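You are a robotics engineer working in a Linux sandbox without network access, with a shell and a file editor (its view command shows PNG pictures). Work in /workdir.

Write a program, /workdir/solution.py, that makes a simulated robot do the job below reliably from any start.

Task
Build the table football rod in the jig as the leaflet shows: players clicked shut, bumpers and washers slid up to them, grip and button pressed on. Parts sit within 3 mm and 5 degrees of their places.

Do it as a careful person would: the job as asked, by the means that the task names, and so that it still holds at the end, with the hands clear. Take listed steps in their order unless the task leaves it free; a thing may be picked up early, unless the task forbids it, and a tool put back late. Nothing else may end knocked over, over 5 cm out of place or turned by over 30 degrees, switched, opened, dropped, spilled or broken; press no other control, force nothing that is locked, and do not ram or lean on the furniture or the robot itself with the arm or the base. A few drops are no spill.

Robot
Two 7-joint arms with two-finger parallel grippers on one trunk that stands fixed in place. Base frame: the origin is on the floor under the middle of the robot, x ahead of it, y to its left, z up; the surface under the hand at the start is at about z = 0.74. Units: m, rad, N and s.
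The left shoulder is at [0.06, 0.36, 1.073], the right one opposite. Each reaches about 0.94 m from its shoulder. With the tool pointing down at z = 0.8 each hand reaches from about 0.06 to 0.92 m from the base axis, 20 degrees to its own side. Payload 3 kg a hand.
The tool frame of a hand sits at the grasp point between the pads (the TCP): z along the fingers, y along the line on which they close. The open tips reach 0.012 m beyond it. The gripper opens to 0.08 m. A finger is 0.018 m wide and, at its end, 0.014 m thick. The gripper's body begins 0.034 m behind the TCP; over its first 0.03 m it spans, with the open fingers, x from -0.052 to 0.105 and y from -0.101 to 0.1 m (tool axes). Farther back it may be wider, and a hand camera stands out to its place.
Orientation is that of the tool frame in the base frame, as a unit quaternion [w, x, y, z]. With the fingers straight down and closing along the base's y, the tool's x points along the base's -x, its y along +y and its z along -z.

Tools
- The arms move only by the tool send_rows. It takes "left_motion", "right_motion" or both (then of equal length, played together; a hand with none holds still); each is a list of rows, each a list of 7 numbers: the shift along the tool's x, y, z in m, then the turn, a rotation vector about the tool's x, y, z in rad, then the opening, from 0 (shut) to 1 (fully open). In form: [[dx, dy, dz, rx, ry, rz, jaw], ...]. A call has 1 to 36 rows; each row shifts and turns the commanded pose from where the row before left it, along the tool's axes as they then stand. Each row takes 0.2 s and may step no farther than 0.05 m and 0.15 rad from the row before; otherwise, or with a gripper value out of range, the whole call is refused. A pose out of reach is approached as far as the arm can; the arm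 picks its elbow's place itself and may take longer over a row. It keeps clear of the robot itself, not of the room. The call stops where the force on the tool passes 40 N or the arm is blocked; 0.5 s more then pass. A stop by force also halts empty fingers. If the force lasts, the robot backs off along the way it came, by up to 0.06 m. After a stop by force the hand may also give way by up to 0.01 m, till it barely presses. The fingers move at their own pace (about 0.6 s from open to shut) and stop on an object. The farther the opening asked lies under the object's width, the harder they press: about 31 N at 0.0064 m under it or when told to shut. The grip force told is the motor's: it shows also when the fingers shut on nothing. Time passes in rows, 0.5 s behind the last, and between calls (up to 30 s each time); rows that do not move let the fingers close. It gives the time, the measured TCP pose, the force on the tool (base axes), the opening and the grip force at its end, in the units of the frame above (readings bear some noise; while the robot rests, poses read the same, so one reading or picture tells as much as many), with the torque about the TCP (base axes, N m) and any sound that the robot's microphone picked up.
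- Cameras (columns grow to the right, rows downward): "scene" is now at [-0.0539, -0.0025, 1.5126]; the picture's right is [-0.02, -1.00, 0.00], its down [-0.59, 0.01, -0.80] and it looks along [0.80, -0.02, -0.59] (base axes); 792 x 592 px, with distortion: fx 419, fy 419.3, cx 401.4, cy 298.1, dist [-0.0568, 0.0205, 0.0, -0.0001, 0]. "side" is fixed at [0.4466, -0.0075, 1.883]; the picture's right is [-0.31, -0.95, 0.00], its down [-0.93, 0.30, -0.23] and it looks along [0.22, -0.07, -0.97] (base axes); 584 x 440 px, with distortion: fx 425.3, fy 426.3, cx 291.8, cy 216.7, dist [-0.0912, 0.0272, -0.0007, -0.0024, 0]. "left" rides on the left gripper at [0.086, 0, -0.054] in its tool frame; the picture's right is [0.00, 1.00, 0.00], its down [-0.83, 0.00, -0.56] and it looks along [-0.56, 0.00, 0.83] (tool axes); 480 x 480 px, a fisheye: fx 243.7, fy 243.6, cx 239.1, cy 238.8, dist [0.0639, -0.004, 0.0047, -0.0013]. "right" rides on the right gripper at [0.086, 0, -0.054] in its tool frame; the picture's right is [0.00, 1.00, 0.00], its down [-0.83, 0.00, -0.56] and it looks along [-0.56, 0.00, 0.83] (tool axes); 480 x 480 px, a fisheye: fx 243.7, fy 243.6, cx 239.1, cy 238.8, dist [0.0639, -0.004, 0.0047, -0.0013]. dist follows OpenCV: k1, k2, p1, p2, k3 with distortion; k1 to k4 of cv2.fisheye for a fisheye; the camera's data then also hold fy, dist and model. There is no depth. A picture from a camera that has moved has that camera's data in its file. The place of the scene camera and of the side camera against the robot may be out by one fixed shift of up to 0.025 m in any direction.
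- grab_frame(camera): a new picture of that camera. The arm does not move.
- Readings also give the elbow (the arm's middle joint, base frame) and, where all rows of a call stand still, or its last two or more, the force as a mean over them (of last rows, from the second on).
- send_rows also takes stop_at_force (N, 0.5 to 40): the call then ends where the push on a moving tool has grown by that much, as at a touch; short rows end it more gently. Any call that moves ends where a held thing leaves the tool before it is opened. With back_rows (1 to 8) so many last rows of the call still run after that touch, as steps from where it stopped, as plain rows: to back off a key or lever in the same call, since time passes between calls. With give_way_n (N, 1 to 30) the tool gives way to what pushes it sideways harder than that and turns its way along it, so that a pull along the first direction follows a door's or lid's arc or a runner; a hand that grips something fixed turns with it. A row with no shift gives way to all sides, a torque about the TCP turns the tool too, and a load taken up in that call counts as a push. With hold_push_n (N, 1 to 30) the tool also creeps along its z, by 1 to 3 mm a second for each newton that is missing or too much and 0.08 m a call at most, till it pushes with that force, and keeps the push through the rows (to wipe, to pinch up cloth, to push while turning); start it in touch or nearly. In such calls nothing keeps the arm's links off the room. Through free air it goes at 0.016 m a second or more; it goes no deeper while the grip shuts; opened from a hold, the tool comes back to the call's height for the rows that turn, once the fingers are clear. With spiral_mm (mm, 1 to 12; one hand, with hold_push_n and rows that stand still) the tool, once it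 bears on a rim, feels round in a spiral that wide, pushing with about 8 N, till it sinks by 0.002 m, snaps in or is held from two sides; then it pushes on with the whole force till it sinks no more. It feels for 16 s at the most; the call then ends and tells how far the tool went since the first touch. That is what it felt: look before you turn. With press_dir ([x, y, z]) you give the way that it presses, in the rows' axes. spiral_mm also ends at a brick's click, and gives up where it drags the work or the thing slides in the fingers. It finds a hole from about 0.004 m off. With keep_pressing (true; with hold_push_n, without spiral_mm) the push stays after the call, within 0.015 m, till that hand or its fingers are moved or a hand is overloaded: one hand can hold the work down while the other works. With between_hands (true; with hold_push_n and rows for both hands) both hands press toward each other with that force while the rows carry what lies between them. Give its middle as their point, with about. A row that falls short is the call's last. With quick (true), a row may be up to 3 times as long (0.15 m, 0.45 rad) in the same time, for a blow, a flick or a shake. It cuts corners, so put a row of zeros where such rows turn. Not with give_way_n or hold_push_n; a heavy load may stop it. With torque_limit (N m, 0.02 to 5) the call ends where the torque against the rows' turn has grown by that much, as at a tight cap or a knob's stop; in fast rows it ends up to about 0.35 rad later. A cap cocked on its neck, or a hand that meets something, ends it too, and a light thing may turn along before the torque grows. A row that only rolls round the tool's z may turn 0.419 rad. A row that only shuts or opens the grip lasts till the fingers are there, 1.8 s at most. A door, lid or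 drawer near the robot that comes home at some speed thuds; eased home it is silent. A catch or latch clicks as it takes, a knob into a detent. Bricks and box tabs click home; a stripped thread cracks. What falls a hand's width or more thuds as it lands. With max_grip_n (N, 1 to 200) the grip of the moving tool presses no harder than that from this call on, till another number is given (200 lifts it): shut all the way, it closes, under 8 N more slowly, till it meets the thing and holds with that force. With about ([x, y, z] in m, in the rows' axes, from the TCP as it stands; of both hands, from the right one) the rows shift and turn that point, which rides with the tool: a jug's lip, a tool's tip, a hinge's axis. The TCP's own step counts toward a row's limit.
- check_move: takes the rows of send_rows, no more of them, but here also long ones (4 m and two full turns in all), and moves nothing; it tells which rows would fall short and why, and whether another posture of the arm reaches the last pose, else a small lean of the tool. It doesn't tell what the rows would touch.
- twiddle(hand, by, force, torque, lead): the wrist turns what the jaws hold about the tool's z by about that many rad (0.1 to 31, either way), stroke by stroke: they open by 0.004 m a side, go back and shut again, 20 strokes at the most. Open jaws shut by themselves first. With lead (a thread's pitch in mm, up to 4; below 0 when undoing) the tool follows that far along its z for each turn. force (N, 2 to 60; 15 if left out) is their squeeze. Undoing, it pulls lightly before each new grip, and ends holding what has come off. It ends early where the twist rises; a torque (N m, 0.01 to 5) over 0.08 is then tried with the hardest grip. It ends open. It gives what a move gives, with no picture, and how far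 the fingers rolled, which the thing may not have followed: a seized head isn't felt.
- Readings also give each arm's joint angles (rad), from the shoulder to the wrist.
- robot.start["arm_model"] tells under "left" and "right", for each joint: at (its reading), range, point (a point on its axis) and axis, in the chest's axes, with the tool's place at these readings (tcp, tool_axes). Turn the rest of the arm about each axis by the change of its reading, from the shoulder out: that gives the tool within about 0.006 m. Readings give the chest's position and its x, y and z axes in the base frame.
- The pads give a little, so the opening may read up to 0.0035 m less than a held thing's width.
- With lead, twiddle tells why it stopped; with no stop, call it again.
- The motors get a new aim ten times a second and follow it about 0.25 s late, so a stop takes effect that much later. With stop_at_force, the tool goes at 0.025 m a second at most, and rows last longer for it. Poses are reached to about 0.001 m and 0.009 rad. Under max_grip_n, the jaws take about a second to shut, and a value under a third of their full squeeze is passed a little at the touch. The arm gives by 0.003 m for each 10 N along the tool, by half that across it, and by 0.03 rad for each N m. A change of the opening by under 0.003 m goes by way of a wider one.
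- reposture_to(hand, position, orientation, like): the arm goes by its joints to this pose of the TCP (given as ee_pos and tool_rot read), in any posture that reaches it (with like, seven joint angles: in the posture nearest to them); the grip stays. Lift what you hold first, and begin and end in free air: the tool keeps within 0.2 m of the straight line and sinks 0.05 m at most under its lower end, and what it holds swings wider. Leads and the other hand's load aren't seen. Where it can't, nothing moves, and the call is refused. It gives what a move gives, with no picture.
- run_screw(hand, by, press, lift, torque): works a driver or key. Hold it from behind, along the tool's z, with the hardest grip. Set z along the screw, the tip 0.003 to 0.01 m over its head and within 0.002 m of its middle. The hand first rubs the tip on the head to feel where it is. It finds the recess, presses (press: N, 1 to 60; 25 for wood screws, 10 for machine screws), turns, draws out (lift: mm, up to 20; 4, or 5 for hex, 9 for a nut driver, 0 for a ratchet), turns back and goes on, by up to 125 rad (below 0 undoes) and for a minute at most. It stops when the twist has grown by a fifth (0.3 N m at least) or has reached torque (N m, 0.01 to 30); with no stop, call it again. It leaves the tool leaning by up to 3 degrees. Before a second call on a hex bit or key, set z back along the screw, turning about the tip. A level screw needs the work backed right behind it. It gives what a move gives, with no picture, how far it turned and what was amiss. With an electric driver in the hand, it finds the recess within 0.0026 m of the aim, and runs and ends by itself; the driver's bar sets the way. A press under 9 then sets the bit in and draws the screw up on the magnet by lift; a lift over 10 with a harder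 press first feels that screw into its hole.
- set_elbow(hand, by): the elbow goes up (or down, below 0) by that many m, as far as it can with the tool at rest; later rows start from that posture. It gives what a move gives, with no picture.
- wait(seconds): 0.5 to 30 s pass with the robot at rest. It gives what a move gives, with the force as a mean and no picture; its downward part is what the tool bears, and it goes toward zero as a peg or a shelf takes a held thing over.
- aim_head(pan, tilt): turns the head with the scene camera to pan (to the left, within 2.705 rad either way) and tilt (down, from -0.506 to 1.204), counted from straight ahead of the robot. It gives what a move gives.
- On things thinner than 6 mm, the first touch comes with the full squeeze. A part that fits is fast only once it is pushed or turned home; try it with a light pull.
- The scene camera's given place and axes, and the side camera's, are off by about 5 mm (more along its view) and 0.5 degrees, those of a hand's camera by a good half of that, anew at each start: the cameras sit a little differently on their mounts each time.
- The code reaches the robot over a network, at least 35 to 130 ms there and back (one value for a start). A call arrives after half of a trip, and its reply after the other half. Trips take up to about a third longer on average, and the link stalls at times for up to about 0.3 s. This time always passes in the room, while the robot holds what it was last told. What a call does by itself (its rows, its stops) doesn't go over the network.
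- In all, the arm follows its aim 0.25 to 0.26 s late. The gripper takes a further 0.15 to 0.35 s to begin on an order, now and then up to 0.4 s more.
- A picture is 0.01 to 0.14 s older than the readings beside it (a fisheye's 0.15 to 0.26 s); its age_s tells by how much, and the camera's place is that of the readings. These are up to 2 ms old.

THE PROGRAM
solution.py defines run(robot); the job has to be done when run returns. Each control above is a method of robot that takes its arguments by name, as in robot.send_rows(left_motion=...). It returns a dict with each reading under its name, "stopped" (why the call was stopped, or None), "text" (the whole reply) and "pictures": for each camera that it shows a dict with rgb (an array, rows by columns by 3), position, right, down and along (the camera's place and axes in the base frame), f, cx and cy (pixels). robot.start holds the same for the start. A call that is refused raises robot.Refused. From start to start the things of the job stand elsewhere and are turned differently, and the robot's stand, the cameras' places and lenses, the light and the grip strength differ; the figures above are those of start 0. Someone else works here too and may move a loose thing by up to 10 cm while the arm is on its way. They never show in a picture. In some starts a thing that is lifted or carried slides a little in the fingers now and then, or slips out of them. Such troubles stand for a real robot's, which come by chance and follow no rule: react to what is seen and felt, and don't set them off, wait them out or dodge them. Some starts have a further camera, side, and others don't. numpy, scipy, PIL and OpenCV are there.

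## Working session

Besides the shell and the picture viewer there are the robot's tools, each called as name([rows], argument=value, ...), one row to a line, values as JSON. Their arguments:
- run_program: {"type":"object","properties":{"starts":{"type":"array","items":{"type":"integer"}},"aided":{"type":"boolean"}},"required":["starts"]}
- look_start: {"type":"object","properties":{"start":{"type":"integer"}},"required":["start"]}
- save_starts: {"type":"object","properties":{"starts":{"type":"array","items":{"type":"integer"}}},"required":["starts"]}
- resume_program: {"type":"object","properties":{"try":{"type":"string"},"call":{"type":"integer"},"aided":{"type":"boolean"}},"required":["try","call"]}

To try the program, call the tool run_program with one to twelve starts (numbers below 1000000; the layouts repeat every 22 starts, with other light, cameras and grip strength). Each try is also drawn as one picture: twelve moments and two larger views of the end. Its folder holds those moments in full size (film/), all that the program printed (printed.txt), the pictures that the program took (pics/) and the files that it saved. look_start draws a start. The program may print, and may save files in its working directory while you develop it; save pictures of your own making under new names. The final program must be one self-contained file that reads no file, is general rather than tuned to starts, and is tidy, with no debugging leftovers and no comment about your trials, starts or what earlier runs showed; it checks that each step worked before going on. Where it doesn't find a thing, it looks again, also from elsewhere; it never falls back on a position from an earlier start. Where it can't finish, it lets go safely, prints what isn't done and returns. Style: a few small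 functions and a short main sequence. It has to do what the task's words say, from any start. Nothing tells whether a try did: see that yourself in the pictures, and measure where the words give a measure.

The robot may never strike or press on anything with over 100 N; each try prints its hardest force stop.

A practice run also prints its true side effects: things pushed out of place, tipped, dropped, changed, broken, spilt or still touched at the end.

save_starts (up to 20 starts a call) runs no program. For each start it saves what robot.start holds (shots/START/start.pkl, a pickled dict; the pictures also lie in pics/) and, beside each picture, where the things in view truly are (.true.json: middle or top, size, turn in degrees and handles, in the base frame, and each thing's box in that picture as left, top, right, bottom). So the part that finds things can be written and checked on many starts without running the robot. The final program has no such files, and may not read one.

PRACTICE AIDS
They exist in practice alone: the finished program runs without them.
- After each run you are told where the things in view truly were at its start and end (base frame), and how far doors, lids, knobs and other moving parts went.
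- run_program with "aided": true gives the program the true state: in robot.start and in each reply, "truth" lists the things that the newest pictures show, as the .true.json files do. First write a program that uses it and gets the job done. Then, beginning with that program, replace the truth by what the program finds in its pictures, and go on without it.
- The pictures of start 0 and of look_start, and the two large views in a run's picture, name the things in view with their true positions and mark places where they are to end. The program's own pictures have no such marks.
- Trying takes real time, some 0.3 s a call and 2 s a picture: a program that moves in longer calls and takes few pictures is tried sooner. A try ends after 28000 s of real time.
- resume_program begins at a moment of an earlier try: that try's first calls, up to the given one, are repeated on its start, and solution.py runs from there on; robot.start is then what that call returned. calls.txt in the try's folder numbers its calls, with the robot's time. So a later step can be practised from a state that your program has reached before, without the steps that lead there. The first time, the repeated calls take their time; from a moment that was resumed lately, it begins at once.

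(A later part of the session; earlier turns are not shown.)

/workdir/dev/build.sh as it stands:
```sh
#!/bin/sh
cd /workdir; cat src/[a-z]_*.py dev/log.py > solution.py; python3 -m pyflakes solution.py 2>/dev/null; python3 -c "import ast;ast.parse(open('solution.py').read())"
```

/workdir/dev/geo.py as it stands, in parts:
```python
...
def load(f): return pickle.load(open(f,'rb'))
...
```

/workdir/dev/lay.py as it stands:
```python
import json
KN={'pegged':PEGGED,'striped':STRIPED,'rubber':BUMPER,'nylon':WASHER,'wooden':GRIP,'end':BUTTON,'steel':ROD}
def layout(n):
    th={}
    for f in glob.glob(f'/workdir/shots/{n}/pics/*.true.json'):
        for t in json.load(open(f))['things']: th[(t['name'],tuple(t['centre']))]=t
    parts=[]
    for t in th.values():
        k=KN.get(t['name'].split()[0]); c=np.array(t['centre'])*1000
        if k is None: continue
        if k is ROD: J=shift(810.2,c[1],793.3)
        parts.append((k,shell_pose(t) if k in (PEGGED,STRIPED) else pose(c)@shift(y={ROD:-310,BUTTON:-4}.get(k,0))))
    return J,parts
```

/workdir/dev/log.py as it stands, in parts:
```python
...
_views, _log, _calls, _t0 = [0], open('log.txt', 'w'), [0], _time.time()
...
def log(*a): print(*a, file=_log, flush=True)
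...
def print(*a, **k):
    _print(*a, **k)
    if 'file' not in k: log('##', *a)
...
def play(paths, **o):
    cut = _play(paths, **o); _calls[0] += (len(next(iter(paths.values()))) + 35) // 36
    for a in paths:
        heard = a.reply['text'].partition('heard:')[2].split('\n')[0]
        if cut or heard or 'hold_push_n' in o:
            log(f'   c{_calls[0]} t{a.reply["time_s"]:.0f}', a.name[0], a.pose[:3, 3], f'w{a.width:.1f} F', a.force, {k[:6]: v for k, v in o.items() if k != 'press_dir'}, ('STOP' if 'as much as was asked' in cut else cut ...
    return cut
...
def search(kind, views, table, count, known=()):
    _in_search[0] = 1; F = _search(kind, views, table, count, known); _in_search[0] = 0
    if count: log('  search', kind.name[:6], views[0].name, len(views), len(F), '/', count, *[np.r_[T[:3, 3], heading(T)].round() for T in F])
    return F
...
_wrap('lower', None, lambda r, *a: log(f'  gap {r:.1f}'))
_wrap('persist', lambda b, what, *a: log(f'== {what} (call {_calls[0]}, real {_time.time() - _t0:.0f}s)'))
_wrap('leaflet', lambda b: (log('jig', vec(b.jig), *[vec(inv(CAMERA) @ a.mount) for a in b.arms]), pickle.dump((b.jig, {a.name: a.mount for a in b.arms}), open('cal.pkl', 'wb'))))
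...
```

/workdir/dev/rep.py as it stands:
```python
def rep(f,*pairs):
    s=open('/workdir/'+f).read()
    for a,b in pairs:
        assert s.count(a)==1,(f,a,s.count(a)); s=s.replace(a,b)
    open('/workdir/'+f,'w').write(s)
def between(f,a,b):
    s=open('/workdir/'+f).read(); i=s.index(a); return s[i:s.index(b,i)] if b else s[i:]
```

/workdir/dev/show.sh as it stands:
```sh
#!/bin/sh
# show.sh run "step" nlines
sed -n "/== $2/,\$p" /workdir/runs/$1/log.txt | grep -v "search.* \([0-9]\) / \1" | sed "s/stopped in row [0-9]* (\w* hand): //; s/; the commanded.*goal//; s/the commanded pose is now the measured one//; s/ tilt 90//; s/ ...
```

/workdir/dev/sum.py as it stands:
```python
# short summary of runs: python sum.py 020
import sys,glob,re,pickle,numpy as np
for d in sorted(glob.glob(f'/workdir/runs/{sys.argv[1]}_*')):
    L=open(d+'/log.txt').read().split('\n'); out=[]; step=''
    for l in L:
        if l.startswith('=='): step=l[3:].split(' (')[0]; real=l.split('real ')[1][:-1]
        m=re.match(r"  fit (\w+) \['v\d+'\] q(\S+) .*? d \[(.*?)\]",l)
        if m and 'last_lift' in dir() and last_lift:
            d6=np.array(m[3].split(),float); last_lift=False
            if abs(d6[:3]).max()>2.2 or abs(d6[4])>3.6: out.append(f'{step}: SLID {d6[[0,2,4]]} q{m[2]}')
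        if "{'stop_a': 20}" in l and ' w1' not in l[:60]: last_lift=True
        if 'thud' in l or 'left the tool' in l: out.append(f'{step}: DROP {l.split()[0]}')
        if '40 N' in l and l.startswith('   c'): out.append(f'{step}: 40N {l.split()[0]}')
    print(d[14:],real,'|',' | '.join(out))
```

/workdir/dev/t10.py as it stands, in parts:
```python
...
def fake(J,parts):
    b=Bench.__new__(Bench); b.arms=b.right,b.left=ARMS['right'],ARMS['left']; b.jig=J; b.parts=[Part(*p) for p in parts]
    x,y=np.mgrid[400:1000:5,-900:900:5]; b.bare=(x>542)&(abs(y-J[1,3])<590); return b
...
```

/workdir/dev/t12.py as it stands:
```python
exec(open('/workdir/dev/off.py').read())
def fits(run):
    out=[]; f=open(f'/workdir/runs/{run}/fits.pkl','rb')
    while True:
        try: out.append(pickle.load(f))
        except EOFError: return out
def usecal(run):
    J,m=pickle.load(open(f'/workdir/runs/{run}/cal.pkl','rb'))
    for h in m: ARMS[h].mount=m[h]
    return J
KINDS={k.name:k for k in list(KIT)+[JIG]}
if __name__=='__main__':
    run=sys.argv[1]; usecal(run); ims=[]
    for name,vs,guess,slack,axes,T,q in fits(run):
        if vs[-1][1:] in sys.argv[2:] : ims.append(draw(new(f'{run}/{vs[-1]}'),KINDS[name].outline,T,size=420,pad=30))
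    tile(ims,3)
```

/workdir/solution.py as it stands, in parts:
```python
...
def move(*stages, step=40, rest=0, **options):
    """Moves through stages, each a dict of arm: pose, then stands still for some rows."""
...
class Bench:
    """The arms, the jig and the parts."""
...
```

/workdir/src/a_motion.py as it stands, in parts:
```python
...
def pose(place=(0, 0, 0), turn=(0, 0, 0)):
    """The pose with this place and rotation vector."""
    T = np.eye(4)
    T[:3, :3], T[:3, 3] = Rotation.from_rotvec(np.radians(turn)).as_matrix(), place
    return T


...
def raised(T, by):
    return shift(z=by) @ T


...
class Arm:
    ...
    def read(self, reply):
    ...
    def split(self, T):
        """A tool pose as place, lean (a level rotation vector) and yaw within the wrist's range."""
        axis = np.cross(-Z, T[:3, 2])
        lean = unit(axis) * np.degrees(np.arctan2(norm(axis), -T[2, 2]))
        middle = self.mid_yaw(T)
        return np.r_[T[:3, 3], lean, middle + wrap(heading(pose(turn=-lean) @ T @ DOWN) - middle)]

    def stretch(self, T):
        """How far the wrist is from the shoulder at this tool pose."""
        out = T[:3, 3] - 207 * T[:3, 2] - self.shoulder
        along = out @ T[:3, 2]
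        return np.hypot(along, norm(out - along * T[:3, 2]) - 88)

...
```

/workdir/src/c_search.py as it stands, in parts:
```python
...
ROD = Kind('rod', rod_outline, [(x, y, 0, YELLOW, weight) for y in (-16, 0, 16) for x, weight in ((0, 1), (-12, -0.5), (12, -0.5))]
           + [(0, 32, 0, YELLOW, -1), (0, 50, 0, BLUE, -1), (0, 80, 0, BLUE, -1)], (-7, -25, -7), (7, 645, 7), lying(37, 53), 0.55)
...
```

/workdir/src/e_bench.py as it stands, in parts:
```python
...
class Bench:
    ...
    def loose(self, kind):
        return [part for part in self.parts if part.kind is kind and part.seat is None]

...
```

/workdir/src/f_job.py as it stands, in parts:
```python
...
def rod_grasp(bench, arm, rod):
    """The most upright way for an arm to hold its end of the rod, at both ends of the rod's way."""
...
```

```bash
cd /workdir && grep -n "search\|^##" runs/022_start5/log.txt | cut -c1-220 | head -30; echo; sh dev/show.sh 022_start8 "rod" 30 220
```

```text
2:  search jig v000 4 1 / 1 [ 811. -131.  792.   -0.]
3:  search pegged v000 4 3 / 3 [764. 284. 746. -56.] [ 618.  125.  746. -124.] [602. 351. 745. 112.]
4:  search stripe v000 4 3 / 3 [ 795. -520.  746.  -84.] [ 658. -596.  746.  -50.] [ 664. -434.  746.    3.]
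5:  search rod v000 4 1 / 1 [ 908. -440.  775.   -0.]
6:  search grip v000 4 1 / 1 [ 643. -101.  763.   -0.]
7:  search bumper v000 4 2 / 2 [ 639. -265.  762.   -1.] [639.   4. 766.  93.]
8:  search washer v000 4 2 / 2 [642.  55. 765.   1.] [ 642. -316.  766.    0.]
9:  search button v000 4 1 / 1 [ 642. -202.  761.    1.]
25:## middle pegged shell: the pegged shell is not where it was
27:  search pegged v021 4 1 / 1 [602. 351. 746. 112.]
49:## left pegged shell: the pegged shell is not where it was
51:  search pegged v034 4 1 / 1 [781. 231. 746. -54.]
134:## left bumper: the bumper is not where it was
137:## left bumper: the bumper is not where it was
140:## left bumper: the bumper is not where it was
143:## left bumper: the bumper is not where it was
146:## left bumper: the bumper is not where it was
149:## left bumper: the bumper is not where it was
152:## Not done: left bumper, right washer, left washer, grip, button, last check of the left washer, last check of the right washer

== rod (call 181, real 565s)
 fit rod [v038] q0.96 [905.4 -440.7 777. ] d [1.2 0.3 0.3 -0.1 0. -0. ] err [0.6 -0.7 -0.6] 
 c184 t316 r [907.5 -414.5 804.4] w30.1 F [0.5 0.2 0. ] {} out of reach 
 c184 t316 l [902.5 187.7 816.1] w30.7 F [0.3 0.1 -1.6] {} out of reach 
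## rod: out of reach
 state0
 fit rod [v043] q0.96 [905.3 -440.7 777.1] d [-0.2 -0.1 0.4 -0.1 0. -0. ] err [0.4 -0.7 -0.4] 
 c195 t334 r [901.5 -417.5 802.1] w30.1 F [-0.5 -0.8 -0.2] {} out of reach 
 c195 t334 l [902.3 189.2 812.6] w30.6 F [-0.1 -0.2 -0.4] {} out of reach 
## rod: out of reach
 state1
 fit rod [v048] q0.96 [905.3 -440.9 776.6] d [-0.1 -0.4 -0.1 -0.1 -0. -0. ] err [0.4 -0.9 -0.8] 
 fit rod [v048, v049] q0.96 [905.2 -441. 776.8] d [-0. -0. 0. -0.2 -0. -0. ] err [0.4 -1. -1.4] 
 hop right last cost 0.1 open 50 [755. -540. 753. 0. -0. 0. 90.] -> [791. -130. 806. 0. 0. -0. -0.]
 c209 t355 r [904.7 -415.4 805. ] w30.2 F [-0.7 0.9 -0.5] {stop_a: 6} out of reach 
 c209 t355 l [901.8 189. 803.1] w30.3 F [0.1 -0.4 -0.2] {stop_a: 6} out of reach 
 c210 t356 r [905.3 -416.2 803.6] w30.2 F [-0.8 -0.4 0.3] {stop_a: 6} out of reach 
 c210 t356 l [902. 188.8 804.1] w30.3 F [0.2 -0.3 -0.1] {stop_a: 6} out of reach 
 creep c210 r [-0. -0. -25.] True off [0.7 -0.3 25. ] w30.2 F [-0.8 -0.4 0.3]
 creep c210 l [-0. -0. -25.] True off [-2.7 0.7 25.6] w30.3 F [0.2 -0.3 -0.1]
## rod: the fingers met something on the way to the rod
 state2
 fit rod [v054] q0.96 [905. -440.7 776.9] d [-0.3 0.2 0.2 -0.1 -0. -0. ] err [0.1 -0.7 -0.5] 
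 c221 t374 r [904.2 -416.9 803.9] w30.0 F [0. 0.1 0.5] {} out of reach 
 c221 t374 l [902.7 187.9 814.4] w30.3 F [-0.5 1.1 -0.5] {} out of reach 
## rod: out of reach
 state3
 fit rod [v059] q0.96 [905.3 -441. 776.8] d [0.3 -0.3 0.1 -0.1 -0. -0. ] err [0.5 -1. -0.5] 
 fit rod [v059, v060] q0.97 [905.1 -440.7 776.4] d [-0.2 0.2 -0.3 -0. -0. -0. ] err [0.3 -0.7 -0.8] 
 hop right last cost 0.1 open 50 [755. -540. 753. 0. -0. 0. 90.] -> [791. -130. 806. 0. 0. -0. -0.]
```

```bash
cd /workdir && cat dev/off.py; cat dev/t10.py; sh dev/show.sh 022_start4 "rod" 30 200
```

```text
# offline helpers
import sys, pickle, glob, numpy as np, cv2
np.set_printoptions(precision=2, suppress=True, linewidth=170)
for f in sorted(glob.glob('/workdir/src/[a-f]_*.py')): exec(compile(open(f).read(), f, 'exec'))
class FakeArm(Arm):
    def __init__(self, name):
        self.name, self.mount, self.robot, self.load = name, CAMERA, self, None
        self.side = 1 if name == 'left' else -1; self.shoulder = np.array([60, 360 * self.side, 1073.])
    def grab_frame(self, camera): return {'pictures': {camera: self.pic}}
ARMS = {h: FakeArm(h) for h in ('left', 'right')}
def mkview(pic, rd, h):
    a = ARMS[h]; a.pic = pic; w, x, y, z = rd[h + '_tool_rot']
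    a.pose = pose(1000 * np.array(rd[h + '_ee_pos']), np.degrees(Rotation.from_quat([x, y, z, w]).as_rotvec())); a.width = rd[h + '_width'] * 1000
    v = View(a); v.truth = pic.get('truth'); return v
def old(f, h):
    p = pickle.load(open('/workdir/runs/' + f + '.pkl', 'rb')); v = mkview(p, p, h); v.name = f; return v
def olds(pat, h): return [old(f[14:-4], h) for f in sorted(glob.glob('/workdir/runs/' + pat + '.pkl'))]
def vec(T): return np.r_[T[:3, 3], turn_of(T)]
def draw(view, outline, T, sc=4, pad=20, reach=2, size=None):
    P, uv, n, c = view.edges(outline, T)
    if not len(P): return np.zeros((10, 10, 3), np.uint8)
    m, ok = view.misses(uv, n, c, reach)
    lo = np.maximum(uv.min(0) - pad, 0).astype(int); hi = np.minimum(uv.max(0) + pad, 479).astype(int)
    if size: sc = size / max(hi - lo)
    im = cv2.resize(view.rgb[lo[1]:hi[1], lo[0]:hi[0], ::-1].astype(np.uint8), None, fx=sc, fy=sc, interpolation=cv2.INTER_CUBIC)
    for u, k, o in zip(uv, m, ok):
        cv2.circle(im, tuple(((u - lo + .5) * sc - .5).round().astype(int)), 1, (0, 255, 0) if o and abs(k) < 1 else (0, 255, 255) if o else (255, 0, 255), -1)
    cv2.putText(im, getattr(view, 'name', '')[-14:], (2, 12), 0, 0.45, (255, 255, 255), 1)
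    return im
def tile(ims, cols, out='/tmp/a.png'):
    H = max(i.shape[0] for i in ims); W = max(i.shape[1] for i in ims); rows = (len(ims) + cols - 1) // cols
    M = np.zeros((rows * H, cols * W, 3), np.uint8)
    for k, i in enumerate(ims): M[k // cols * H:k // cols * H + i.shape[0], k % cols * W:k % cols * W + i.shape[1]] = i
    cv2.imwrite(out, M)
def cal0():
    for a in ARMS.values(): a.mount = CAMERA
    vs = olds('007_start0/rn?', 'right') + olds('007_start0/ln?', 'left')
    return fit(jig_outline, vs, shift(810, -130, 793), [10, 10, 10, .02, .02, 2], (12, 9, 6, 4, 3, 2, 2, 2), calibrate=list(ARMS.values()))[0]
def new(f):
    p = pickle.load(open('/workdir/runs/' + f + '.pkl', 'rb')); p['rgb'] = cv2.imdecode(p['rgb'], 1)
    v = mkview(p, p, p['hand']); v.name = f; v.mount0 = p['mount']; return v
def news(run, ks): return [new(f'{run}/v{k:03d}') for k in ks]
def at_height(T, z): return raised(T, z - T[2, 3])
def truth_of(views):
    out = {}
    for v in views:
        for t in v.truth or []: out[(t['name'], tuple(np.round(t['centre'], 2)))] = t
    return list(out.values())
def shell_pose(t):
    return at_height(shift(*np.array(t['centre']) * 1000) @ spin(Z, t['yaw'] + 90) @ shift(22.5), 746.8)
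def shot(n):
    import json
    s = pickle.load(open(f'/workdir/shots/{n}/start.pkl', 'rb')); vs = []
    for h in 'right', 'left':
        p = s['pictures'][h]; v = mkview(p, s, h); v.name = f'shot{n}{h}'
        v.truth = [t for f in glob.glob(f'/workdir/shots/{n}/pics/*.true.json') for t in json.load(open(f))['things']]; vs.append(v)
    return vs
DBG=False
def loadcal(s):
    J, m = pickle.load(open(f'/tmp/cal{s}.pkl', 'rb'))
    for h in m: ARMS[h].mount = m[h]
    return J
exec(open('/workdir/dev/off.py').read()); exec(open('/workdir/dev/lay.py').read())
import time
def fake(J,parts):
    b=Bench.__new__(Bench); b.arms=b.right,b.left=ARMS['right'],ARMS['left']; b.jig=J; b.parts=[Part(*p) for p in parts]
    x,y=np.mgrid[400:1000:5,-900:900:5]; b.bare=(x>542)&(abs(y-J[1,3])<590); return b
def desc(h,last): return f"{h.arm.name[0].upper() if last else h.arm.name[0]}{'D' if not h.grasp.width else ''}{h.cost:.0f}"+('' if last else f'>{h.end[0,3]:.0f},{h.end[1,3]:.0f},{heading(h.end):.0f}')
def sim(b):
    out=[]
    for what,f,*a in leaflet(b):
        if f is seat_rod:
            r=b.loose(ROD)[0]; out.append('rod'+str([int(norm(turn_of(rod_grasp(b,x,r)@spin(Z,-90*x.side)@DOWN))) for x in b.arms])); r.pose=rod_seat(b); r.seat=r.pose; continue
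        if f is clear_rod_ends:
            later=[(ROD,rod_seat(b))]+[(STRIPED,raised(s,-13)) for s in a[0]]
            for p in b.loose(STRIPED):
                for _ in range(4):
                    h,last=route(b,p,a[0][1:2],later)
                    if not last: out.append('st:'+desc(h,last)); p.pose=h.end
            continue
        if what.startswith('last'): continue
        path=[a[1]] if f is seat_shell else [a[1]@shift(y=-a[2]),a[1]]
        p=handiest(b,a[0],path); s=''
        for _ in range(5):
            h,last=route(b,p,path); s+=desc(h,last)+' '; p.pose=h.end
            if last: break
        p.pose=a[1]; p.seat=a[1]; s+='' if f is seat_shell else 'f'+fork(b,p).arm.name[0]; out.append(s.strip())
    return '|'.join(out)
if __name__=='__main__':
  for n in map(int,sys.argv[1:]):
    t=time.time()
    rng=np.random.default_rng(n); J,parts=layout(n%22)
    parts=[(k,moved(T,rng.uniform(-1.5,1.5,3)*[1,1,k not in SHELLS],rng.uniform(-2,2)*Z*(k is not ROD))) for k,T in parts]
    try: print(n,sim(fake(J,parts)),round(time.time()-t))
    except Trouble as e: print(n,e)
== rod (call 134, real 428s)
 fit rod [v032] q0.96 [905.3 -441.3 778.8] d [-2.6 -2.2 1.3 -0. -0. 0. ] err [0.2 -1.3 1.8] 
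 fit rod [v032, v033] q0.94 [905.1 -440.5 777.1] d [-0.3 0.3 -0.4 0.3 0. -0. ] err [0.1 -0.5 1.7] 
 hop right last cost 0.0 open 50 [724. -612. 754. 0. 0. -0. 118.] -> [791. -130. 807. -0. 0. 0. 0.]
 creep c143 r [-0. -0. -25.] False off [0.3 0.8 -0.1] w30.6 F [0.5 -0.2 0.7]
 creep c143 l [-0. -0. -25.] False off [0. 0.6 -0.1] w30.7 F [0.4 0. 0.1]
 fit rod [v034] q0.94 [809.9 -476.3 819.1] d [0.6 0.1 -0.2 0. 0.4 0.1] err [0.2 -1.3 -0.6] 
 c153 t249 r [810. -449.1 804.9] w13.6 F [-0.3 0.8 -1.9] {stop_a: 5} STOP 
 c153 t249 l [810.2 155. 808. ] w13.6 F [0.1 -0.8 0.2] {stop_a: 5} STOP 
 c154 t251 r [809.8 -449.1 803.9] w13.5 F [-0.7 0.8 -1.2] {stop_a: 5} STOP 
 c154 t251 l [809.6 155. 808.2] w13.6 F [0. -1.1 1.1] {stop_a: 5} STOP 
 creep c154 r [-0. -0. -20.] True off [0.4 0.3 12.3] w13.5 F [-0.7 0.8 -1.2]
 creep c154 l [-0. -0. -20.] True off [0.4 0.3 17.1] w13.6 F [0. -1.1 1.1]
 gap 13.1
## rod: the pegs have not found the holes in the rod
 state0
 c161 t261 r [904.6 -415.5 779.9] w13.5 F [-1.4 1.5 0.4] {stop_a: 5} STOP 
 c161 t261 l [904.4 189. 779.4] w13.6 F [-1.1 -1.4 -0.1] {stop_a: 5} STOP 
 c162 t262 r [904.6 -415.5 779.9] w13.5 F [-0.3 1.1 0.2] {stop_a: 5} STOP 
 c162 t262 l [904.4 189. 779.4] w13.6 F [-0.9 -0.8 1. ] {stop_a: 5} STOP 
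 creep c162 r [-0. -0. -20.] True off [0.3 -0.2 4.4] w13.5 F [-0.3 1.1 0.2]
 creep c162 l [-0. -0. -20.] True off [0.4 0.2 4.2] w13.6 F [-0.9 -0.8 1. ]
 gap 0.4
 fit rod [v039] q0.96 [905.1 -440.1 777.4] d [0.1 0.7 -0.2 -0. -0. -0. ] err [0. -1.1 0.1] 
 fit rod [v039, v040] q0.96 [905. -440.1 777.3] d [-0. 0.1 -0.2 -0. -0. -0. ] err [0. -1.1 0.1] 
 hop right last cost 0.0 open 50 [724. -612. 754. 0. 0. -0. 118.] -> [791. -130. 807. -0. 0. 0. 0.]
 creep c179 r [-0. -0. -25.] False off [-0.2 -0.4 -0.3] w29.9 F [-0.4 -0.1 0.3]
 creep c179 l [-0. -0. -25.] False off [-0.4 0.5 -0.8] w29.4 F [-0.1 -0.3 0.6]
 fit rod [v041] q0.96 [810.2 -475. 817.2] d [0.8 0.1 -0. -0. 0.1 0. ] err [-0. -1. 0.1] 
 c192 t305 r [809.5 -449.6 795.7] w13.7 F [0.3 0.8 0.4] {stop_a: 5} STOP 
```

```bash
cd /workdir && cat > /tmp/q.py <<'E'
exec(open('/workdir/dev/t10.py').read().split("if __name__")[0])
import json
for n in (8,0,3,4,5,7,9,19):
    s=pickle.load(open(f'/workdir/shots/{n}/start.pkl','rb'))
    J,parts=layout(n); b=fake(J,parts)
    for a in b.arms: a.shoulder=1000*(np.array(s['chest position'])+s['arm_model'][a.name]['point'][0])
    r=b.loose(ROD)[0]
    out=[]
    for a in b.arms:
        g=rod_grasp(b,a,r); out.append((a.name[0],a.split(r.pose@g).round(),[round(a.stretch(raised(r.pose@g,h))) for h in (0,25,70)]))
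    print(n,s['chest position'],s['chest axes'][0],b.left.shoulder,*out)
E
python3 /tmp/q.py; grep -n "reach" runs/022_start8/calls.txt | head -3 | cut -c1-600
```

```text
8 [-0.0001, -0.0001, 1.0728] [1.0, 0.0, 0.0] [  59.9  359.9 1072.8] ('r', array([ 904., -415.,  779.,    0.,  -20.,    0.,   90.]), [705, 701, 695]) ('l', array([904., 189., 779.,  -0., -25.,   0., -90.]), [710, 706, 699])
0 [0.0001, 0.0001, 1.073] [1.0, 0.0004, 0.0] [  60.1  360.1 1073. ] ('r', array([ 904., -415.,  779.,    0.,  -20.,    0.,   90.]), [705, 701, 695]) ('l', array([904., 189., 779.,  -0., -25.,   0., -90.]), [710, 705, 699])
3 [0.0001, 0.0002, 1.0729] [1.0, 0.0004, 0.0] [  60.1  360.2 1072.9] ('r', array([ 904., -415.,  779.,    0.,  -20.,    0.,   90.]), [705, 701, 695]) ('l', array([904., 189., 779.,  -0., -25.,   0., -90.]), [710, 705, 699])
4 [-0.0002, -0.0001, 1.0728] [1.0, 0.0, 0.0] [  59.8  359.9 1072.8] ('r', array([ 904., -415.,  779.,    0.,  -20.,    0.,   90.]), [705, 701, 695]) ('l', array([904., 189., 779.,  -0., -25.,   0., -90.]), [710, 706, 700])
5 [0.0001, 0.0001, 1.073] [1.0, 0.0004, 0.0] [  60.1  360.1 1073. ] ('r', array([ 904., -415.,  779.,    0.,  -20.,    0.,   90.]), [705, 701, 695]) ('l', array([904., 189., 779.,  -0., -25.,   0., -90.]), [710, 705, 699])
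7 [-0.0001, -0.0002, 1.0728] [1.0, 0.0004, 0.0] [  59.9  359.8 1072.8] ('r', array([ 904., -465.,  779.,    0.,  -20.,    0.,   90.]), [710, 706, 700]) ('l', array([904., 139., 779.,  -0., -30.,   0., -90.]), [713, 708, 701])
9 [0.0, 0.0001, 1.073] [1.0, 0.0, 0.0] [  60.   360.1 1073. ] ('r', array([ 904., -215.,  779.,    0.,  -25.,    0.,   90.]), [705, 700, 694]) ('l', array([904., 389., 779.,  -0., -20.,   0., -90.]), [703, 699, 694])
19 [-0.0001, -0.0002, 1.073] [1.0, 0.0, 0.0] [  59.9  359.8 1073. ] ('r', array([ 904., -365.,  779.,    0.,  -20.,    0.,   90.]), [703, 699, 694]) ('l', array([904., 239., 779.,  -0., -20.,   0., -90.]), [712, 708, 703])
```

```bash
cd /workdir && sed -n 178,190p runs/022_start8/calls.txt | cut -c1-300; grep -n "reach" runs/*/printed.txt | head; grep -rn "out of reach" runs/00*/printed.txt runs/01*/printed.txt | cut -c1-400 | head -5; python3 - <<'E'
import pickle,numpy as np
s=pickle.load(open('/workdir/shots/8/start.pkl','rb'))
m=s['arm_model']['left']
for k,v in m.items(): print(k,np.round(np.array(v),3).tolist())
print(s.keys())
E
```

```text
178 304.2 s send_rows
179 305.5 s send_rows
180 307.5 s send_rows
181 309.1 s send_rows
182 314.4 s send_rows
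183 314.5 s grab_frame
184 315.6 s send_rows
185 317.8 s send_rows
186 320.6 s send_rows
187 324.6 s send_rows
188 324.7 s grab_frame
189 324.8 s grab_frame
190 327.7 s send_rows
runs/004_start0/printed.txt:25:6.2 right [ 0.8998 -0.154   0.9977] err [-37.2458  66.      27.6016] [ 0.14 -5.04 -0.21] F [0.3, -1.1, 0.3] T [0.0, 0.0, 0.01] w 0.08 g 0.1 q [ 0.24  1.14  0.07  0.55 -0.16  1.11  0.3 ] None ['right hand out of reach, approached as far as the arm can: row 1 (row 1: the arm is stretched; short by 0.025 m and 0.017 rad)', "right joints allow a turn about the tool's z of: [1.745, -4.014]"]
runs/004_start0/printed.txt:26:7.1 right [ 0.9    -0.1527  0.9975] err [-37.0458 -72.7     27.4016] [ 0.13 -4.92 -0.1 ] F [-0.4, 0.1, 0.8] T [-0.02, -0.01, 0.0] w 0.08 g 0.0 q [ 0.25  1.18  0.04  0.49 -0.13  1.14  0.29] None ['right hand out of reach, approached as far as the arm can: row 1 (row 1: the arm is stretched; short by 0.028 m and 0.035 rad)', "right joints allow a turn about the tool's z of: [1.745, -4.014]"]
runs/004_start0/printed.txt:27:8.0 right [ 0.8963 -0.1527  0.994 ] err [ 73.9555 -22.7     74.1571] [ -0.04 -38.64  -0.23] F [-0.5, -0.2, 0.2] T [0.03, 0.03, -0.02] w 0.08 g 0.0 q [ 0.26  1.16  0.    0.52 -0.1   1.14  0.29] None ['right hand out of reach, approached as far as the arm can: row 1 (row 1: the arm is stretched; short by 0.019 m and 0.122 rad)', "right joints allow a turn about the tool's z of: [1.745, -4.014]"]
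runs/004_start0/printed.txt:28:9.0 right [ 0.889  -0.1524  0.9844] err [ 66.6555 -22.4    134.5571] [  0.07 -36.1   -0.25] F [0.1, -0.4, 0.1] T [0.01, -0.01, 0.03] w 0.08 g 0.0 q [ 0.26  1.19  0.    0.48 -0.08  1.2   0.28] None ['right hand out of reach, approached as far as the arm can: row 1 (row 1: the arm is stretched; short by 0.021 m and 0.087 rad)', "right joints allow a turn about the tool's z of: [1.745, -4.014]"]
runs/004_start0/printed.txt:29:10.2 right [ 0.8719 -0.1826  0.9552] err [ 49.5555 107.4    105.3571] [  0.21 -28.38  -0.15] F [0.4, -0.4, -0.3] T [0.01, 0.0, -0.05] w 0.08 g 0.1 q [ 0.22  1.15  0.02  0.58 -0.05  1.26  0.23] None ['right hand out of reach, approached as far as the arm can: row 2 (row 2: the arm is stretched; short by 0.021 m and 0.07 rad)', "right joints allow a turn about the tool's z of: [1.92, -3.84]"]
runs/004_start0/printed.txt:35:22.6 left [0.7371 0.0729 0.8188] err [-85.2445  42.9    -31.0429] [-0.29  0.04 -0.3 ] F [0.1, -0.4, 0.3] T [-0.02, 0.01, -0.02] w 0.0801 g 0.1 q [ 0.37  1.3  -0.    0.57  0.13  1.6   0.34] None ['left hand out of reach, approached as far as the arm can: row 3 (row 3: the arm is stretched; short by 0.034 m and 0.0 rad)', "left joints allow a turn about the tool's z of: [4.014, -1.745]"]
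runs/019_start14/printed.txt:2:left bumper: out of reach
runs/019_start14/printed.txt:3:left bumper: out of reach
runs/019_start14/printed.txt:4:left bumper: out of reach
runs/019_start14/printed.txt:5:left bumper: out of reach
runs/004_start0/printed.txt:25:6.2 right [ 0.8998 -0.154   0.9977] err [-37.2458  66.      27.6016] [ 0.14 -5.04 -0.21] F [0.3, -1.1, 0.3] T [0.0, 0.0, 0.01] w 0.08 g 0.1 q [ 0.24  1.14  0.07  0.55 -0.16  1.11  0.3 ] None ['right hand out of reach, approached as far as the arm can: row 1 (row 1: the arm is stretched; short by 0.025 m and 0.017 rad)', "right joints allow a turn about the tool's z o
runs/004_start0/printed.txt:26:7.1 right [ 0.9    -0.1527  0.9975] err [-37.0458 -72.7     27.4016] [ 0.13 -4.92 -0.1 ] F [-0.4, 0.1, 0.8] T [-0.02, -0.01, 0.0] w 0.08 g 0.0 q [ 0.25  1.18  0.04  0.49 -0.13  1.14  0.29] None ['right hand out of reach, approached as far as the arm can: row 1 (row 1: the arm is stretched; short by 0.028 m and 0.035 rad)', "right joints allow a turn about the tool's 
runs/004_start0/printed.txt:27:8.0 right [ 0.8963 -0.1527  0.994 ] err [ 73.9555 -22.7     74.1571] [ -0.04 -38.64  -0.23] F [-0.5, -0.2, 0.2] T [0.03, 0.03, -0.02] w 0.08 g 0.0 q [ 0.26  1.16  0.    0.52 -0.1   1.14  0.29] None ['right hand out of reach, approached as far as the arm can: row 1 (row 1: the arm is stretched; short by 0.019 m and 0.122 rad)', "right joints allow a turn about the too
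runs/004_start0/printed.txt:28:9.0 right [ 0.889  -0.1524  0.9844] err [ 66.6555 -22.4    134.5571] [  0.07 -36.1   -0.25] F [0.1, -0.4, 0.1] T [0.01, -0.01, 0.03] w 0.08 g 0.0 q [ 0.26  1.19  0.    0.48 -0.08  1.2   0.28] None ['right hand out of reach, approached as far as the arm can: row 1 (row 1: the arm is stretched; short by 0.021 m and 0.087 rad)', "right joints allow a turn about the tool
runs/004_start0/printed.txt:29:10.2 right [ 0.8719 -0.1826  0.9552] err [ 49.5555 107.4    105.3571] [  0.21 -28.38  -0.15] F [0.4, -0.4, -0.3] T [0.01, 0.0, -0.05] w 0.08 g 0.1 q [ 0.22  1.15  0.02  0.58 -0.05  1.26  0.23] None ['right hand out of reach, approached as far as the arm can: row 2 (row 2: the arm is stretched; short by 0.021 m and 0.07 rad)', "right joints allow a turn about the tool
at [0.214, 0.224, 0.105, 1.958, -0.028, 0.962, 0.333]
range [[-2.862, 2.862], [-1.728, 1.728], [-2.862, 2.862], [0.105, 3.037], [-2.862, 2.862], [-0.576, 3.124], [-3.648, 2.077]]
point [[0.06, 0.36, 0.0], [0.06, 0.36, 0.0], [0.128, 0.345, 0.308], [0.205, 0.32, 0.29], [0.548, 0.204, 0.138], [0.548, 0.204, 0.138], [0.631, 0.175, 0.031]]
axis [[0.0, 0.0, -1.0], [0.213, 0.977, 0.0], [-0.217, 0.047, -0.975], [0.311, 0.95, -0.023], [-0.775, 0.268, 0.572], [0.327, 0.945, 0.0], [0.0, -0.0, 1.0]]Traceback (most recent call last):
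    return bound(*args, **kwds)
numpy._core._exceptions._UFuncOutputCastingError: Cannot cast ufunc 'multiply' output from dtype('float64') to dtype('bool') with casting rule 'same_kind'

During handling of the above exception, another exception occurred:

Traceback (most recent call last):
  File "<stdin>", line 4, in <module>
numpy._core._exceptions._UFuncOutputCastingError: Cannot cast ufunc 'multiply' output from dtype('float64') to dtype('bool') with casting rule 'same_kind'
```

```bash
cd /workdir && python3 - <<'E'
exec(open('dev/rep.py').read())
rep('dev/log.py',
("""        if cut or heard or 'hold_push_n' in o:""","""        if cut == 'out of reach': log('   q', a.name[0], np.degrees(a.reply[a.name + '_joint angles']).round(), [l[:200] for l in a.reply['text'].split('\\n') if 'out of reach' in l and a.name in l])
        if cut or heard or 'hold_push_n' in o:"""),
("""log(f'== {what} (call {_calls[0]}, real {_time.time() - _t0:.0f}s)'))""","""log(f'== {what} (call {_calls[0]}, real {_time.time() - _t0:.0f}s)', *[np.degrees(x.reply[x.name + '_joint angles']).round().astype(int) for x in b.arms]))"""))
rep('dev/sum.py',("real=l.split('real ')[1][:-1]","real=l.split('real ')[1].split(')')[0]"))
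E
cat src/[a-z]_*.py dev/log.py > solution.py; cat >> solution.py <<'E'
def run(robot):
    b = Bench(robot)
    def show(tag):
        print(tag, *[(a.name[0], a.pose[:3, 3], np.degrees(a.reply[a.name + '_joint angles']).round(), round(a.stretch(a.pose))) for a in b.arms])
    show('start')
    print(move({a: raised(a.aim, -45) for a in b.arms}, rest=1)); show('down')
    print(b.left.reply['text'][-900:])
    print(move({a: raised(a.aim, 45) for a in b.arms}, rest=1)); show('up')
    for by in (0.1, -0.1):
        try:
            r = robot.set_elbow(hand='left', by=by); b.left.read(r); show(f'elbow {by} {r["left_elbow"]}')
        except robot.Refused as e: print(e)
E
```

```text
(no output)
```

resume_program(try="022_start8", call=182, aided=true)

```text
start 8: the program ran to its end; ended at 320 s after 4 calls; force stops 0; side effects: none; picture: runs/023_start8/film.png
truly, at the start (base frame, m): steel rod middle [0.905, -0.13, 0.777], turned 90.0 degrees; pegged player shell middle [0.719, 0.145, 0.749], turned 124.0 degrees; pegged player shell middle [0.832, 0.256, 0.749], turned 179.0 degrees; pegged player shell middle [0.64, 0.356, 0.749], turned 103.0 degrees; rubber bumper middle [0.639, 0.005, 0.763], turned 0.0 degrees; nylon washer middle [0.641, 0.056, 0.763], turned -180.0 degrees; rubber bumper middle [0.639, -0.265, 0.763], turned 0.0 degrees; nylon washer middle [0.641, -0.316, 0.763], turned -180.0 degrees; striped player shell middle [0.65, -0.432, 0.746], turned 74.0 degrees; striped player shell middle [0.832, -0.436, 0.746], turned -82.0 degrees; striped player shell middle [0.629, -0.549, 0.746], turned -150.0 degrees; wooden grip middle [0.641, -0.1, 0.762], turned 180.0 degrees; end button middle [0.641, -0.199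, 0.761], turned 134.0 degrees
truly, at the end (base frame, m): steel rod middle [0.905, -0.13, 0.777], turned 90.0 degrees; pegged player shell middle [0.787, -0.129, 0.789], turned -89.0 degrees; pegged player shell middle [0.788, 0.039, 0.789], turned -90.0 degrees; pegged player shell middle [0.787, -0.3, 0.789], turned -90.0 degrees; rubber bumper middle [0.639, 0.005, 0.763], turned 0.0 degrees; nylon washer middle [0.641, 0.056, 0.763], turned 180.0 degrees; rubber bumper middle [0.639, -0.265, 0.763], turned 0.0 degrees; nylon washer middle [0.641, -0.316, 0.763], turned -180.0 degrees; striped player shell middle [0.65, -0.432, 0.746], turned 74.0 degrees; striped player shell middle [0.755, -0.543, 0.747], turned 0.0 degrees; striped player shell middle [0.629, -0.549, 0.746], turned -150.0 degrees; wooden grip middle [0.641, -0.1, 0.762], turned 180.0 degrees; end button middle [0.641, -0.199, 0.761], turned 134.0 degrees; leaflet middle [1.114, -0.05, 0.873], turned -91.0 degrees
truly, parts that move: floor fan vanes turns from 0 (shut) to 180 (open) degrees: 0 at the start, 0 to 0 on the way, 0 at the end
start ('r', array([ 903.4, -414.8,  848.3]), array([-19.,  67.,  27.,  56., -31.,  42., -82.]), 694) ('l', array([902.8, 186.6, 849.6]), array([ 164.,  -87., -108.,   50.,  -91.,   57.,  -52.]), 698)
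None
down ('r', array([ 906.1, -414.9,  804.1]), array([-17.,  73.,  25.,  51., -31.,  41., -83.]), 702) ('l', array([901.3, 187.3, 806.8]), array([ 164.,  -98.,  -93.,   47., -109.,   61.,  -54.]), 702)
0.156, 0.691, 0.689, 0.153]
left_ft_force: [0.1, -0.5, -1.0]
left_mean force: [0.1, 0.0, -0.15]
left_wrist_torque: [0.02, -0.02, 0.02]
left_width: 0.0303
left_finger_force: 0.0
left_joint angles: [2.857, -1.719, -1.621, 0.826, -1.901, 1.063, -0.942]
left_elbow: [0.3831, 0.3679, 1.0228]
right_ee_pos: [0.9061, -0.4149, 0.8041]
right_tool_rot: [-0.122, 0.698, -0.695, 0.125]
right_ft_force: [0.1, 0.4, 0.5]
right_mean force: [0.19, -0.23, -0.18]
right_wrist_torque: [-0.01, -0.01, -0.05]
right_width: 0.03
right_finger_force: 0.1
right_joint angles: [-0.298, 1.279, 0.443, 0.887, -0.541, 0.712, -1.45]
right_elbow: [0.3787, -0.422, 1.0929]
left joints allow a turn about the tool's z of: [0.0, 0.0]
right joints allow a turn about the tool's z of: [3.84, -2.269]
chest position: [-0.0001, -0.0001, 1.0728]
chest axes: [[1.0, 0.0, 0.0], [0.0, 1.0, 0.0], [0.0, 0.0, 1.0]]
head pan, tilt: [-0.079, 0.766]
None
up ('r', array([ 902.3, -415.5,  849.4]), array([-19.,  67.,  26.,  57., -31.,  42., -82.]), 693) ('l', array([902.4, 186.7, 850.9]), array([ 162.,  -93.,  -95.,   51., -104.,   63.,  -53.]), 697)
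elbow 0.1 [0.388, 0.376, 1.0613] ('r', array([ 902.3, -415.5,  849.4]), array([-19.,  67.,  26.,  57., -31.,  42., -82.]), 693) ('l', array([902.4, 186.3, 850.6]), array([ 163.,  -88., -105.,   50.,  -94.,   59.,  -52.]), 697)
elbow -0.1 [0.388, 0.376, 1.0613] ('r', array([ 902.3, -415.5,  849.4]), array([-19.,  67.,  26.,  57., -31.,  42., -82.]), 693) ('l', array([902.5, 186.6, 850.6]), array([ 163.,  -88., -105.,   50.,  -94.,   59.,  -52.]), 697)
```

```bash
cd /workdir && grep -h "search \(button\|grip\|bumper\|washer\)" runs/02[0-2]_*/log.txt | sed 's/  */ /g' | cut -c1-110 | sort | uniq | awk '{$3="";print}' | head -70; sh dev/show.sh 022_start5 "middle pegged" 8 200
```

```text
search bumper  4 2 / 2 [ 638. -265. 762. 179.] [638. 5. 763. 1.]
search bumper  4 2 / 2 [ 638. -266. 762. -2.] [638. 5. 762. 0.]
search bumper  4 2 / 2 [ 639. -265. 761. -1.] [639. 5. 762. -0.]
search bumper  4 2 / 2 [ 639. -265. 762. -1.] [639. 4. 766. 93.]
search bumper  4 2 / 2 [ 639. -265. 762. 0.] [ 639. 5. 763. -180.]
search bumper  4 2 / 2 [ 639. -265. 762. 0.] [639. 5. 762. 0.]
search bumper  4 2 / 2 [ 639. -265. 764. 179.] [639. 5. 762. 2.]
search bumper  4 2 / 2 [ 639. -315. 762. 0.] [639. -45. 762. 0.]
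search bumper  4 2 / 2 [ 640. -265. 761. 0.] [639. 5. 763. 176.]
search bumper  4 2 / 2 [ 640. -265. 762. -0.] [640. 5. 763. 0.]
search bumper  4 2 / 2 [ 640. -265. 763. 0.] [639. 5. 763. 178.]
search bumper  4 2 / 2 [638. 204. 762. 180.] [639. -65. 762. -0.]
search button  4 1 / 1 [ 641. -203. 761. 0.]
search button  4 1 / 1 [ 641. -203. 761. 1.]
search button  4 1 / 1 [ 641. -204. 763. 1.]
search button  4 1 / 1 [ 641. -252. 760. 1.]
search button  4 1 / 1 [ 642. -202. 760. 1.]
search button  4 1 / 1 [ 642. -202. 761. 1.]
search button  4 1 / 1 [ 642. -203. 760. -0.]
search button  4 1 / 1 [ 642. -203. 761. 1.]
search button  4 1 / 1 [ 642. -203. 762. 2.]
search button  4 1 / 1 [ 643. -203. 761. -1.]
search button  4 1 / 1 [641. -2. 762. 0.]
search button  4 1 / 1 [ 854. -554. 761. -2.]
search button  4 1 / 1 [ 691. -395. 752. -4.]
search button  4 1 / 1 [ 691. -395. 752. -3.]
search button  4 1 / 1 [ 691. -395. 751. -3.]
search button  4 1 / 1 [ 783. -443. 747. 44.]
search button  4 1 / 1 [ 691. -395. 752. -11.]
search button  4 1 / 1 [757. 132. 764. 9.]
search button  4 1 / 1 [757. -31. 774. -9.]
search button  4 1 / 1 [ 924. -616. 759. 96.]
search button  4 1 / 1 [760. -30. 776. -6.]
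search button  4 1 / 1 [765. -32. 775. -6.]
search button  4 1 / 1 [765. -33. 775. -6.]
search grip  4 1 / 1 [ 642. -101. 762. -1.]
search grip  4 1 / 1 [ 642. -101. 762. 0.]
search grip  4 1 / 1 [ 642. -101. 763. -0.]
search grip  4 1 / 1 [ 643. -101. 762. 1.]
search grip  4 1 / 1 [ 643. -101. 763. -0.]
search grip  4 1 / 1 [ 643. -101. 763. -2.]
search grip  4 1 / 1 [ 643. -101. 763. 0.]
search grip  4 1 / 1 [ 643. -101. 764. -0.]
search grip  4 1 / 1 [ 643. -151. 763. -0.]
search grip  4 1 / 1 [643. 99. 762. 0.]
search washer  4 2 / 2 [ 641. -316. 765. -2.] [641. 56. 764. -1.]
search washer  4 2 / 2 [ 642. -316. 763. -2.] [642. 55. 764. -0.]
search washer  4 2 / 2 [ 642. -366. 763. -0.] [642. 6. 763. 6.]
search washer  4 2 / 2 [641. 55. 763. 2.] [ 641. -317. 765. -2.]
search washer  4 2 / 2 [642. 256. 763. 1.] [ 642. -116. 764. -1.]
search washer  4 2 / 2 [642. 55. 762. 0.] [ 643. -312. 756. -0.]
search washer  4 2 / 2 [642. 55. 763. 0.] [ 643. -312. 759. -1.]
search washer  4 2 / 2 [642. 55. 763. 3.] [ 642. -317. 766. -2.]
search washer  4 2 / 2 [642. 55. 764. 4.] [ 643. -316. 763. 0.]
search washer  4 2 / 2 [642. 55. 765. 1.] [ 642. -316. 766. 0.]
search washer  4 2 / 2 [642. 56. 764. -0.] [ 642. -316. 763. 0.]
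search washer  4 2 / 2 [643. 55. 763. 2.] [ 643. -316. 763. 3.]
search washer  4 1 / 1 [642. 6. 764. -1.]
search washer  4 1 / 1 [ 642. -316. 763. -3.]
== middle pegged shell (call 55, real 224s)
 fit pegged [v019] q1.00 [763.7 285.2 747.4] d [-0.7 1.1 0.3 0.2 -0.2 0. ] err [-0. 0.3 0.9] -0.4 tilt 0
 fit pegged [v019, v020] q0.50 [763.7 285.2 747.4] d [-0. 0.1 0.3 0.2 -0.2 -0. ] err [-16. 54.3 0.9] -2.4 tilt 0
## middle pegged shell: the pegged shell is not where it was
 state0
 fit pegged [v025] q0.97 [601.5 352.9 746.8] d [-0.4 1.8 -0.2 -0.3 0.3 -0.1] err [0.1 0.6 0.4] -0.1 tilt 0
 fit pegged [v025, v026] q0.91 [601.5 352.7 747.1] d [0. -0.2 0.1 0. 0.1 0.1] err [0.1 0.4 0.6] -0.1 tilt 0
 hop left via cost 7.9 open 50 [606. 342. 754. 0. 0. -0. -68.] -> [643. 120. 754. 0. 0. -0. -180.]
```

```bash
cd /workdir && grep "fit button" runs/022_start3/log.txt runs/022_start4/log.txt | cut -c1-120; python3 dev/t12.py 022_start3 $(grep "fit button" runs/022_start3/log.txt | sed "s/.*v\([0-9]*\)'\].*/\1/" | tr '\n' ' ')
```

```text
runs/022_start3/log.txt:  fit button ['v089'] q0.77 [ 640.8 -199.9  758.6] d [-0.3  3.  -2.   0.   0.  -1.1] err [-0.3  
runs/022_start3/log.txt:  fit button ['v089', 'v090'] q0.80 [ 640.8 -201.4  760.3] d [ 0.   0.5 -0.3  0.   0.   0.3] err
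runs/022_start3/log.txt:  fit button ['v091'] q0.80 [ 782.5 -587.7  793.5] d [ 0.4  0.1 -0.9  0.   0.1 -0. ] err [-0.5  
runs/022_start3/log.txt:  fit button ['v092', 'v093'] q0.85 [ 810.1 -554.8  793.3] d [-0.   1.8  0.3 -0.1 -0.   0.2] err
runs/022_start4/log.txt:  fit button ['v089'] q0.82 [ 640.9 -200.6  759.6] d [-1.2  2.3 -1.7  0.   0.  -1.6] err [-0.1  
runs/022_start4/log.txt:  fit button ['v089', 'v090'] q0.81 [ 640.9 -201.9  761.1] d [-0.1  0.3 -0.2  0.1  0.  -0.5] err
runs/022_start4/log.txt:  fit button ['v091'] q0.91 [ 779.2 -586.1  786.4] d [ 0.3 -0.1 -0.3 -0.   0.1 -0. ] err [ 0.2 -
runs/022_start4/log.txt:  fit button ['v092', 'v093'] q0.75 [ 810.1 -556.   794.3] d [-0.1  0.9  0.5 -0.1 -0.   0.1] err
```

View /tmp/a.png

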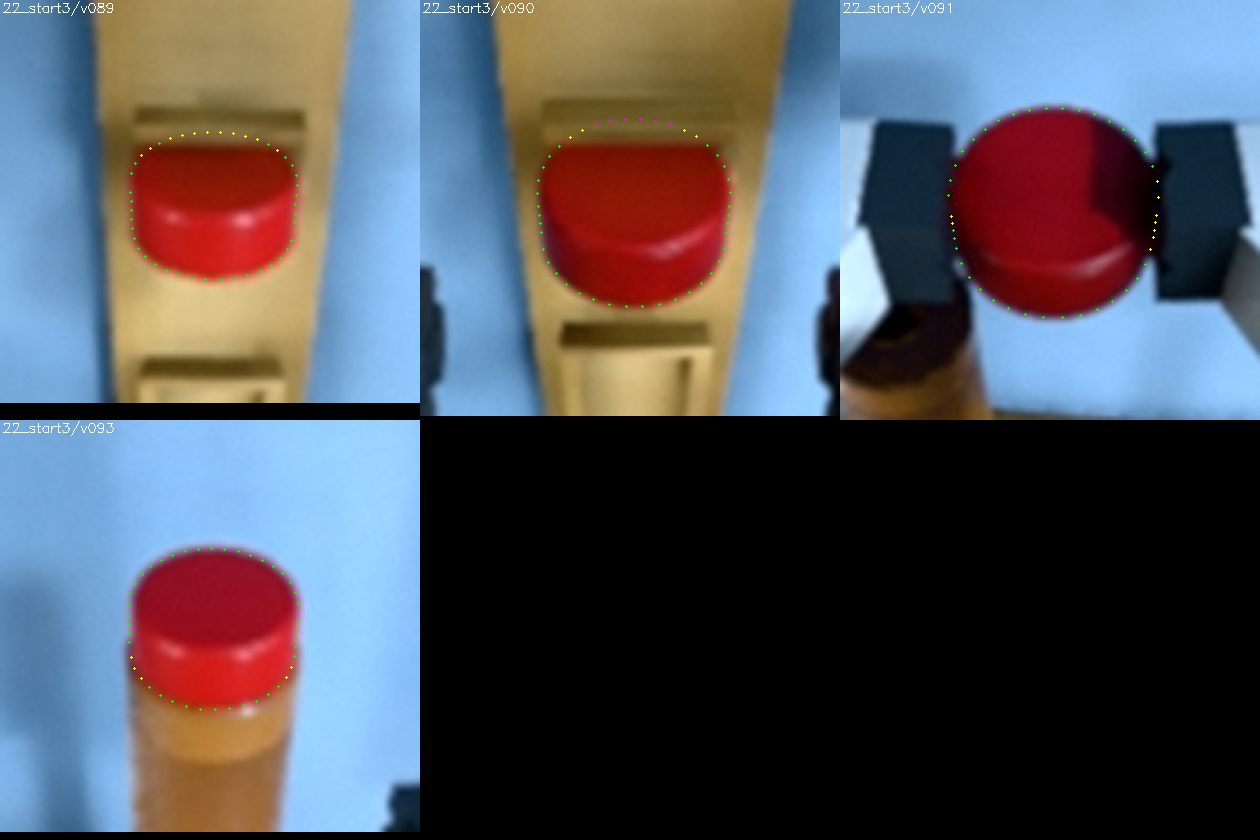

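```bash
cd /workdir && cat > /tmp/q.py <<'E'
import pickle,glob,numpy as np,re
for d in sorted(glob.glob('runs/02[0-2]_*')):
    L=open(d+'/log.txt').read()
    jig=re.search(r'jig \[(.*?)\]',L)[1].split()[:6]
    for m in re.finditer(r"fit rod \['(v\d+)'\] q\S+ \[ *(\S+) +(\S+) +(8[12]\S+) *\](.*?)\n(?s:.*?)  gap (\S+)",L):
        p=pickle.load(open(f'{d}/{m[1]}.pkl','rb'))
        # latest truth of each seated pegged shell
        seen={}
        for k in range(int(m[1][1:])+1):
            for t in pickle.load(open(f'{d}/v{k:03d}.pkl','rb'))['truth'] or []:
                if 'pegged' in t['name'] and t['centre'][2]>0.785 and t['centre'][2]<0.792: seen[round((t['centre'][1]*1000-float(jig[1]))/170)]=t
        print(d[5:],jig[:2],jig[5],'gap',m[6],m[5].split('err')[1],[(round(t['centre'][0]*1000,1),round(t['centre'][1]*1000-170*k,1),round(t['yaw']+90,1)) for k,t in sorted(seen.items())])
E
python3 /tmp/q.py
```

```text
020_start0 ['810.4', '-129.6'] -0. gap -0.0  [ 1.6 -2.3 -2.4]  tilt 90 [(788.0, -129.0, 0.0), (788.0, -130.0, 0.0), (788.0, -130.0, 0.0)]
020_start14 ['810.2', '-179.6'] 0.1 gap 2.0  [ 0.7 -1.7 -1.5]  tilt 90 [(788.0, -180.0, 0.0), (788.0, -179.0, 0.0), (788.0, -179.0, 0.0)]
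020_start3 ['810.1', '-129.8'] 0.1 gap -0.4  [ 0.4 -1.5 -0.2]  tilt 90 [(787.0, -130.0, 0.0), (788.0, -130.0, 0.0), (787.0, -130.0, 0.0)]
020_start4 ['809.9', '-130.'] -0. gap -0.8  [-0.5 -0.8  0.9]  tilt 90 [(787.0, -130.0, 0.0), (788.0, -130.0, 0.0), (787.0, -130.0, 0.0)]
020_start5 ['810.2', '-129.6'] 0. gap 0.4  [ 1.7 -1.9 -2.3]  tilt 90 [(787.0, -129.0, 0.0), (788.0, -129.0, 0.0), (788.0, -130.0, 0.0)]
020_start6 ['810.4', '-130.'] -0. gap -1.6  [ 2.2 -1.8 -3.1]  tilt 90 [(787.0, -130.0, -1.0), (788.0, -130.0, 0.0), (788.0, -130.0, 0.0)]
020_start8 ['810.2', '-129.8'] 0. gap 0.3  [ 1.3 -2.2 -2.4]  tilt 90 [(787.0, -130.0, 0.0), (788.0, -129.0, 1.0), (787.0, -130.0, 0.0)]
020_start9 ['810.', '69.9'] -0. gap 3.4  [ 1.8 -2.  -1.1]  tilt 90 [(787.0, 70.0, 0.0), (787.0, 70.0, 1.0), (788.0, 70.0, 0.0)]
020_start9 ['810.', '69.9'] -0. gap -0.6  [ 1.8 -1.3 -2.2]  tilt 90 [(787.0, 71.0, 0.0), (787.0, 70.0, 0.0), (788.0, 70.0, 0.0)]Traceback (most recent call last):
  File "/tmp/q.py", line 3, in <module>
    L=open(d+'/log.txt').read()
      ~~~~^^^^^^^^^^^^^^
FileNotFoundError: [Errno 2] No such file or directory: 'runs/021_start14/log.txt'
```

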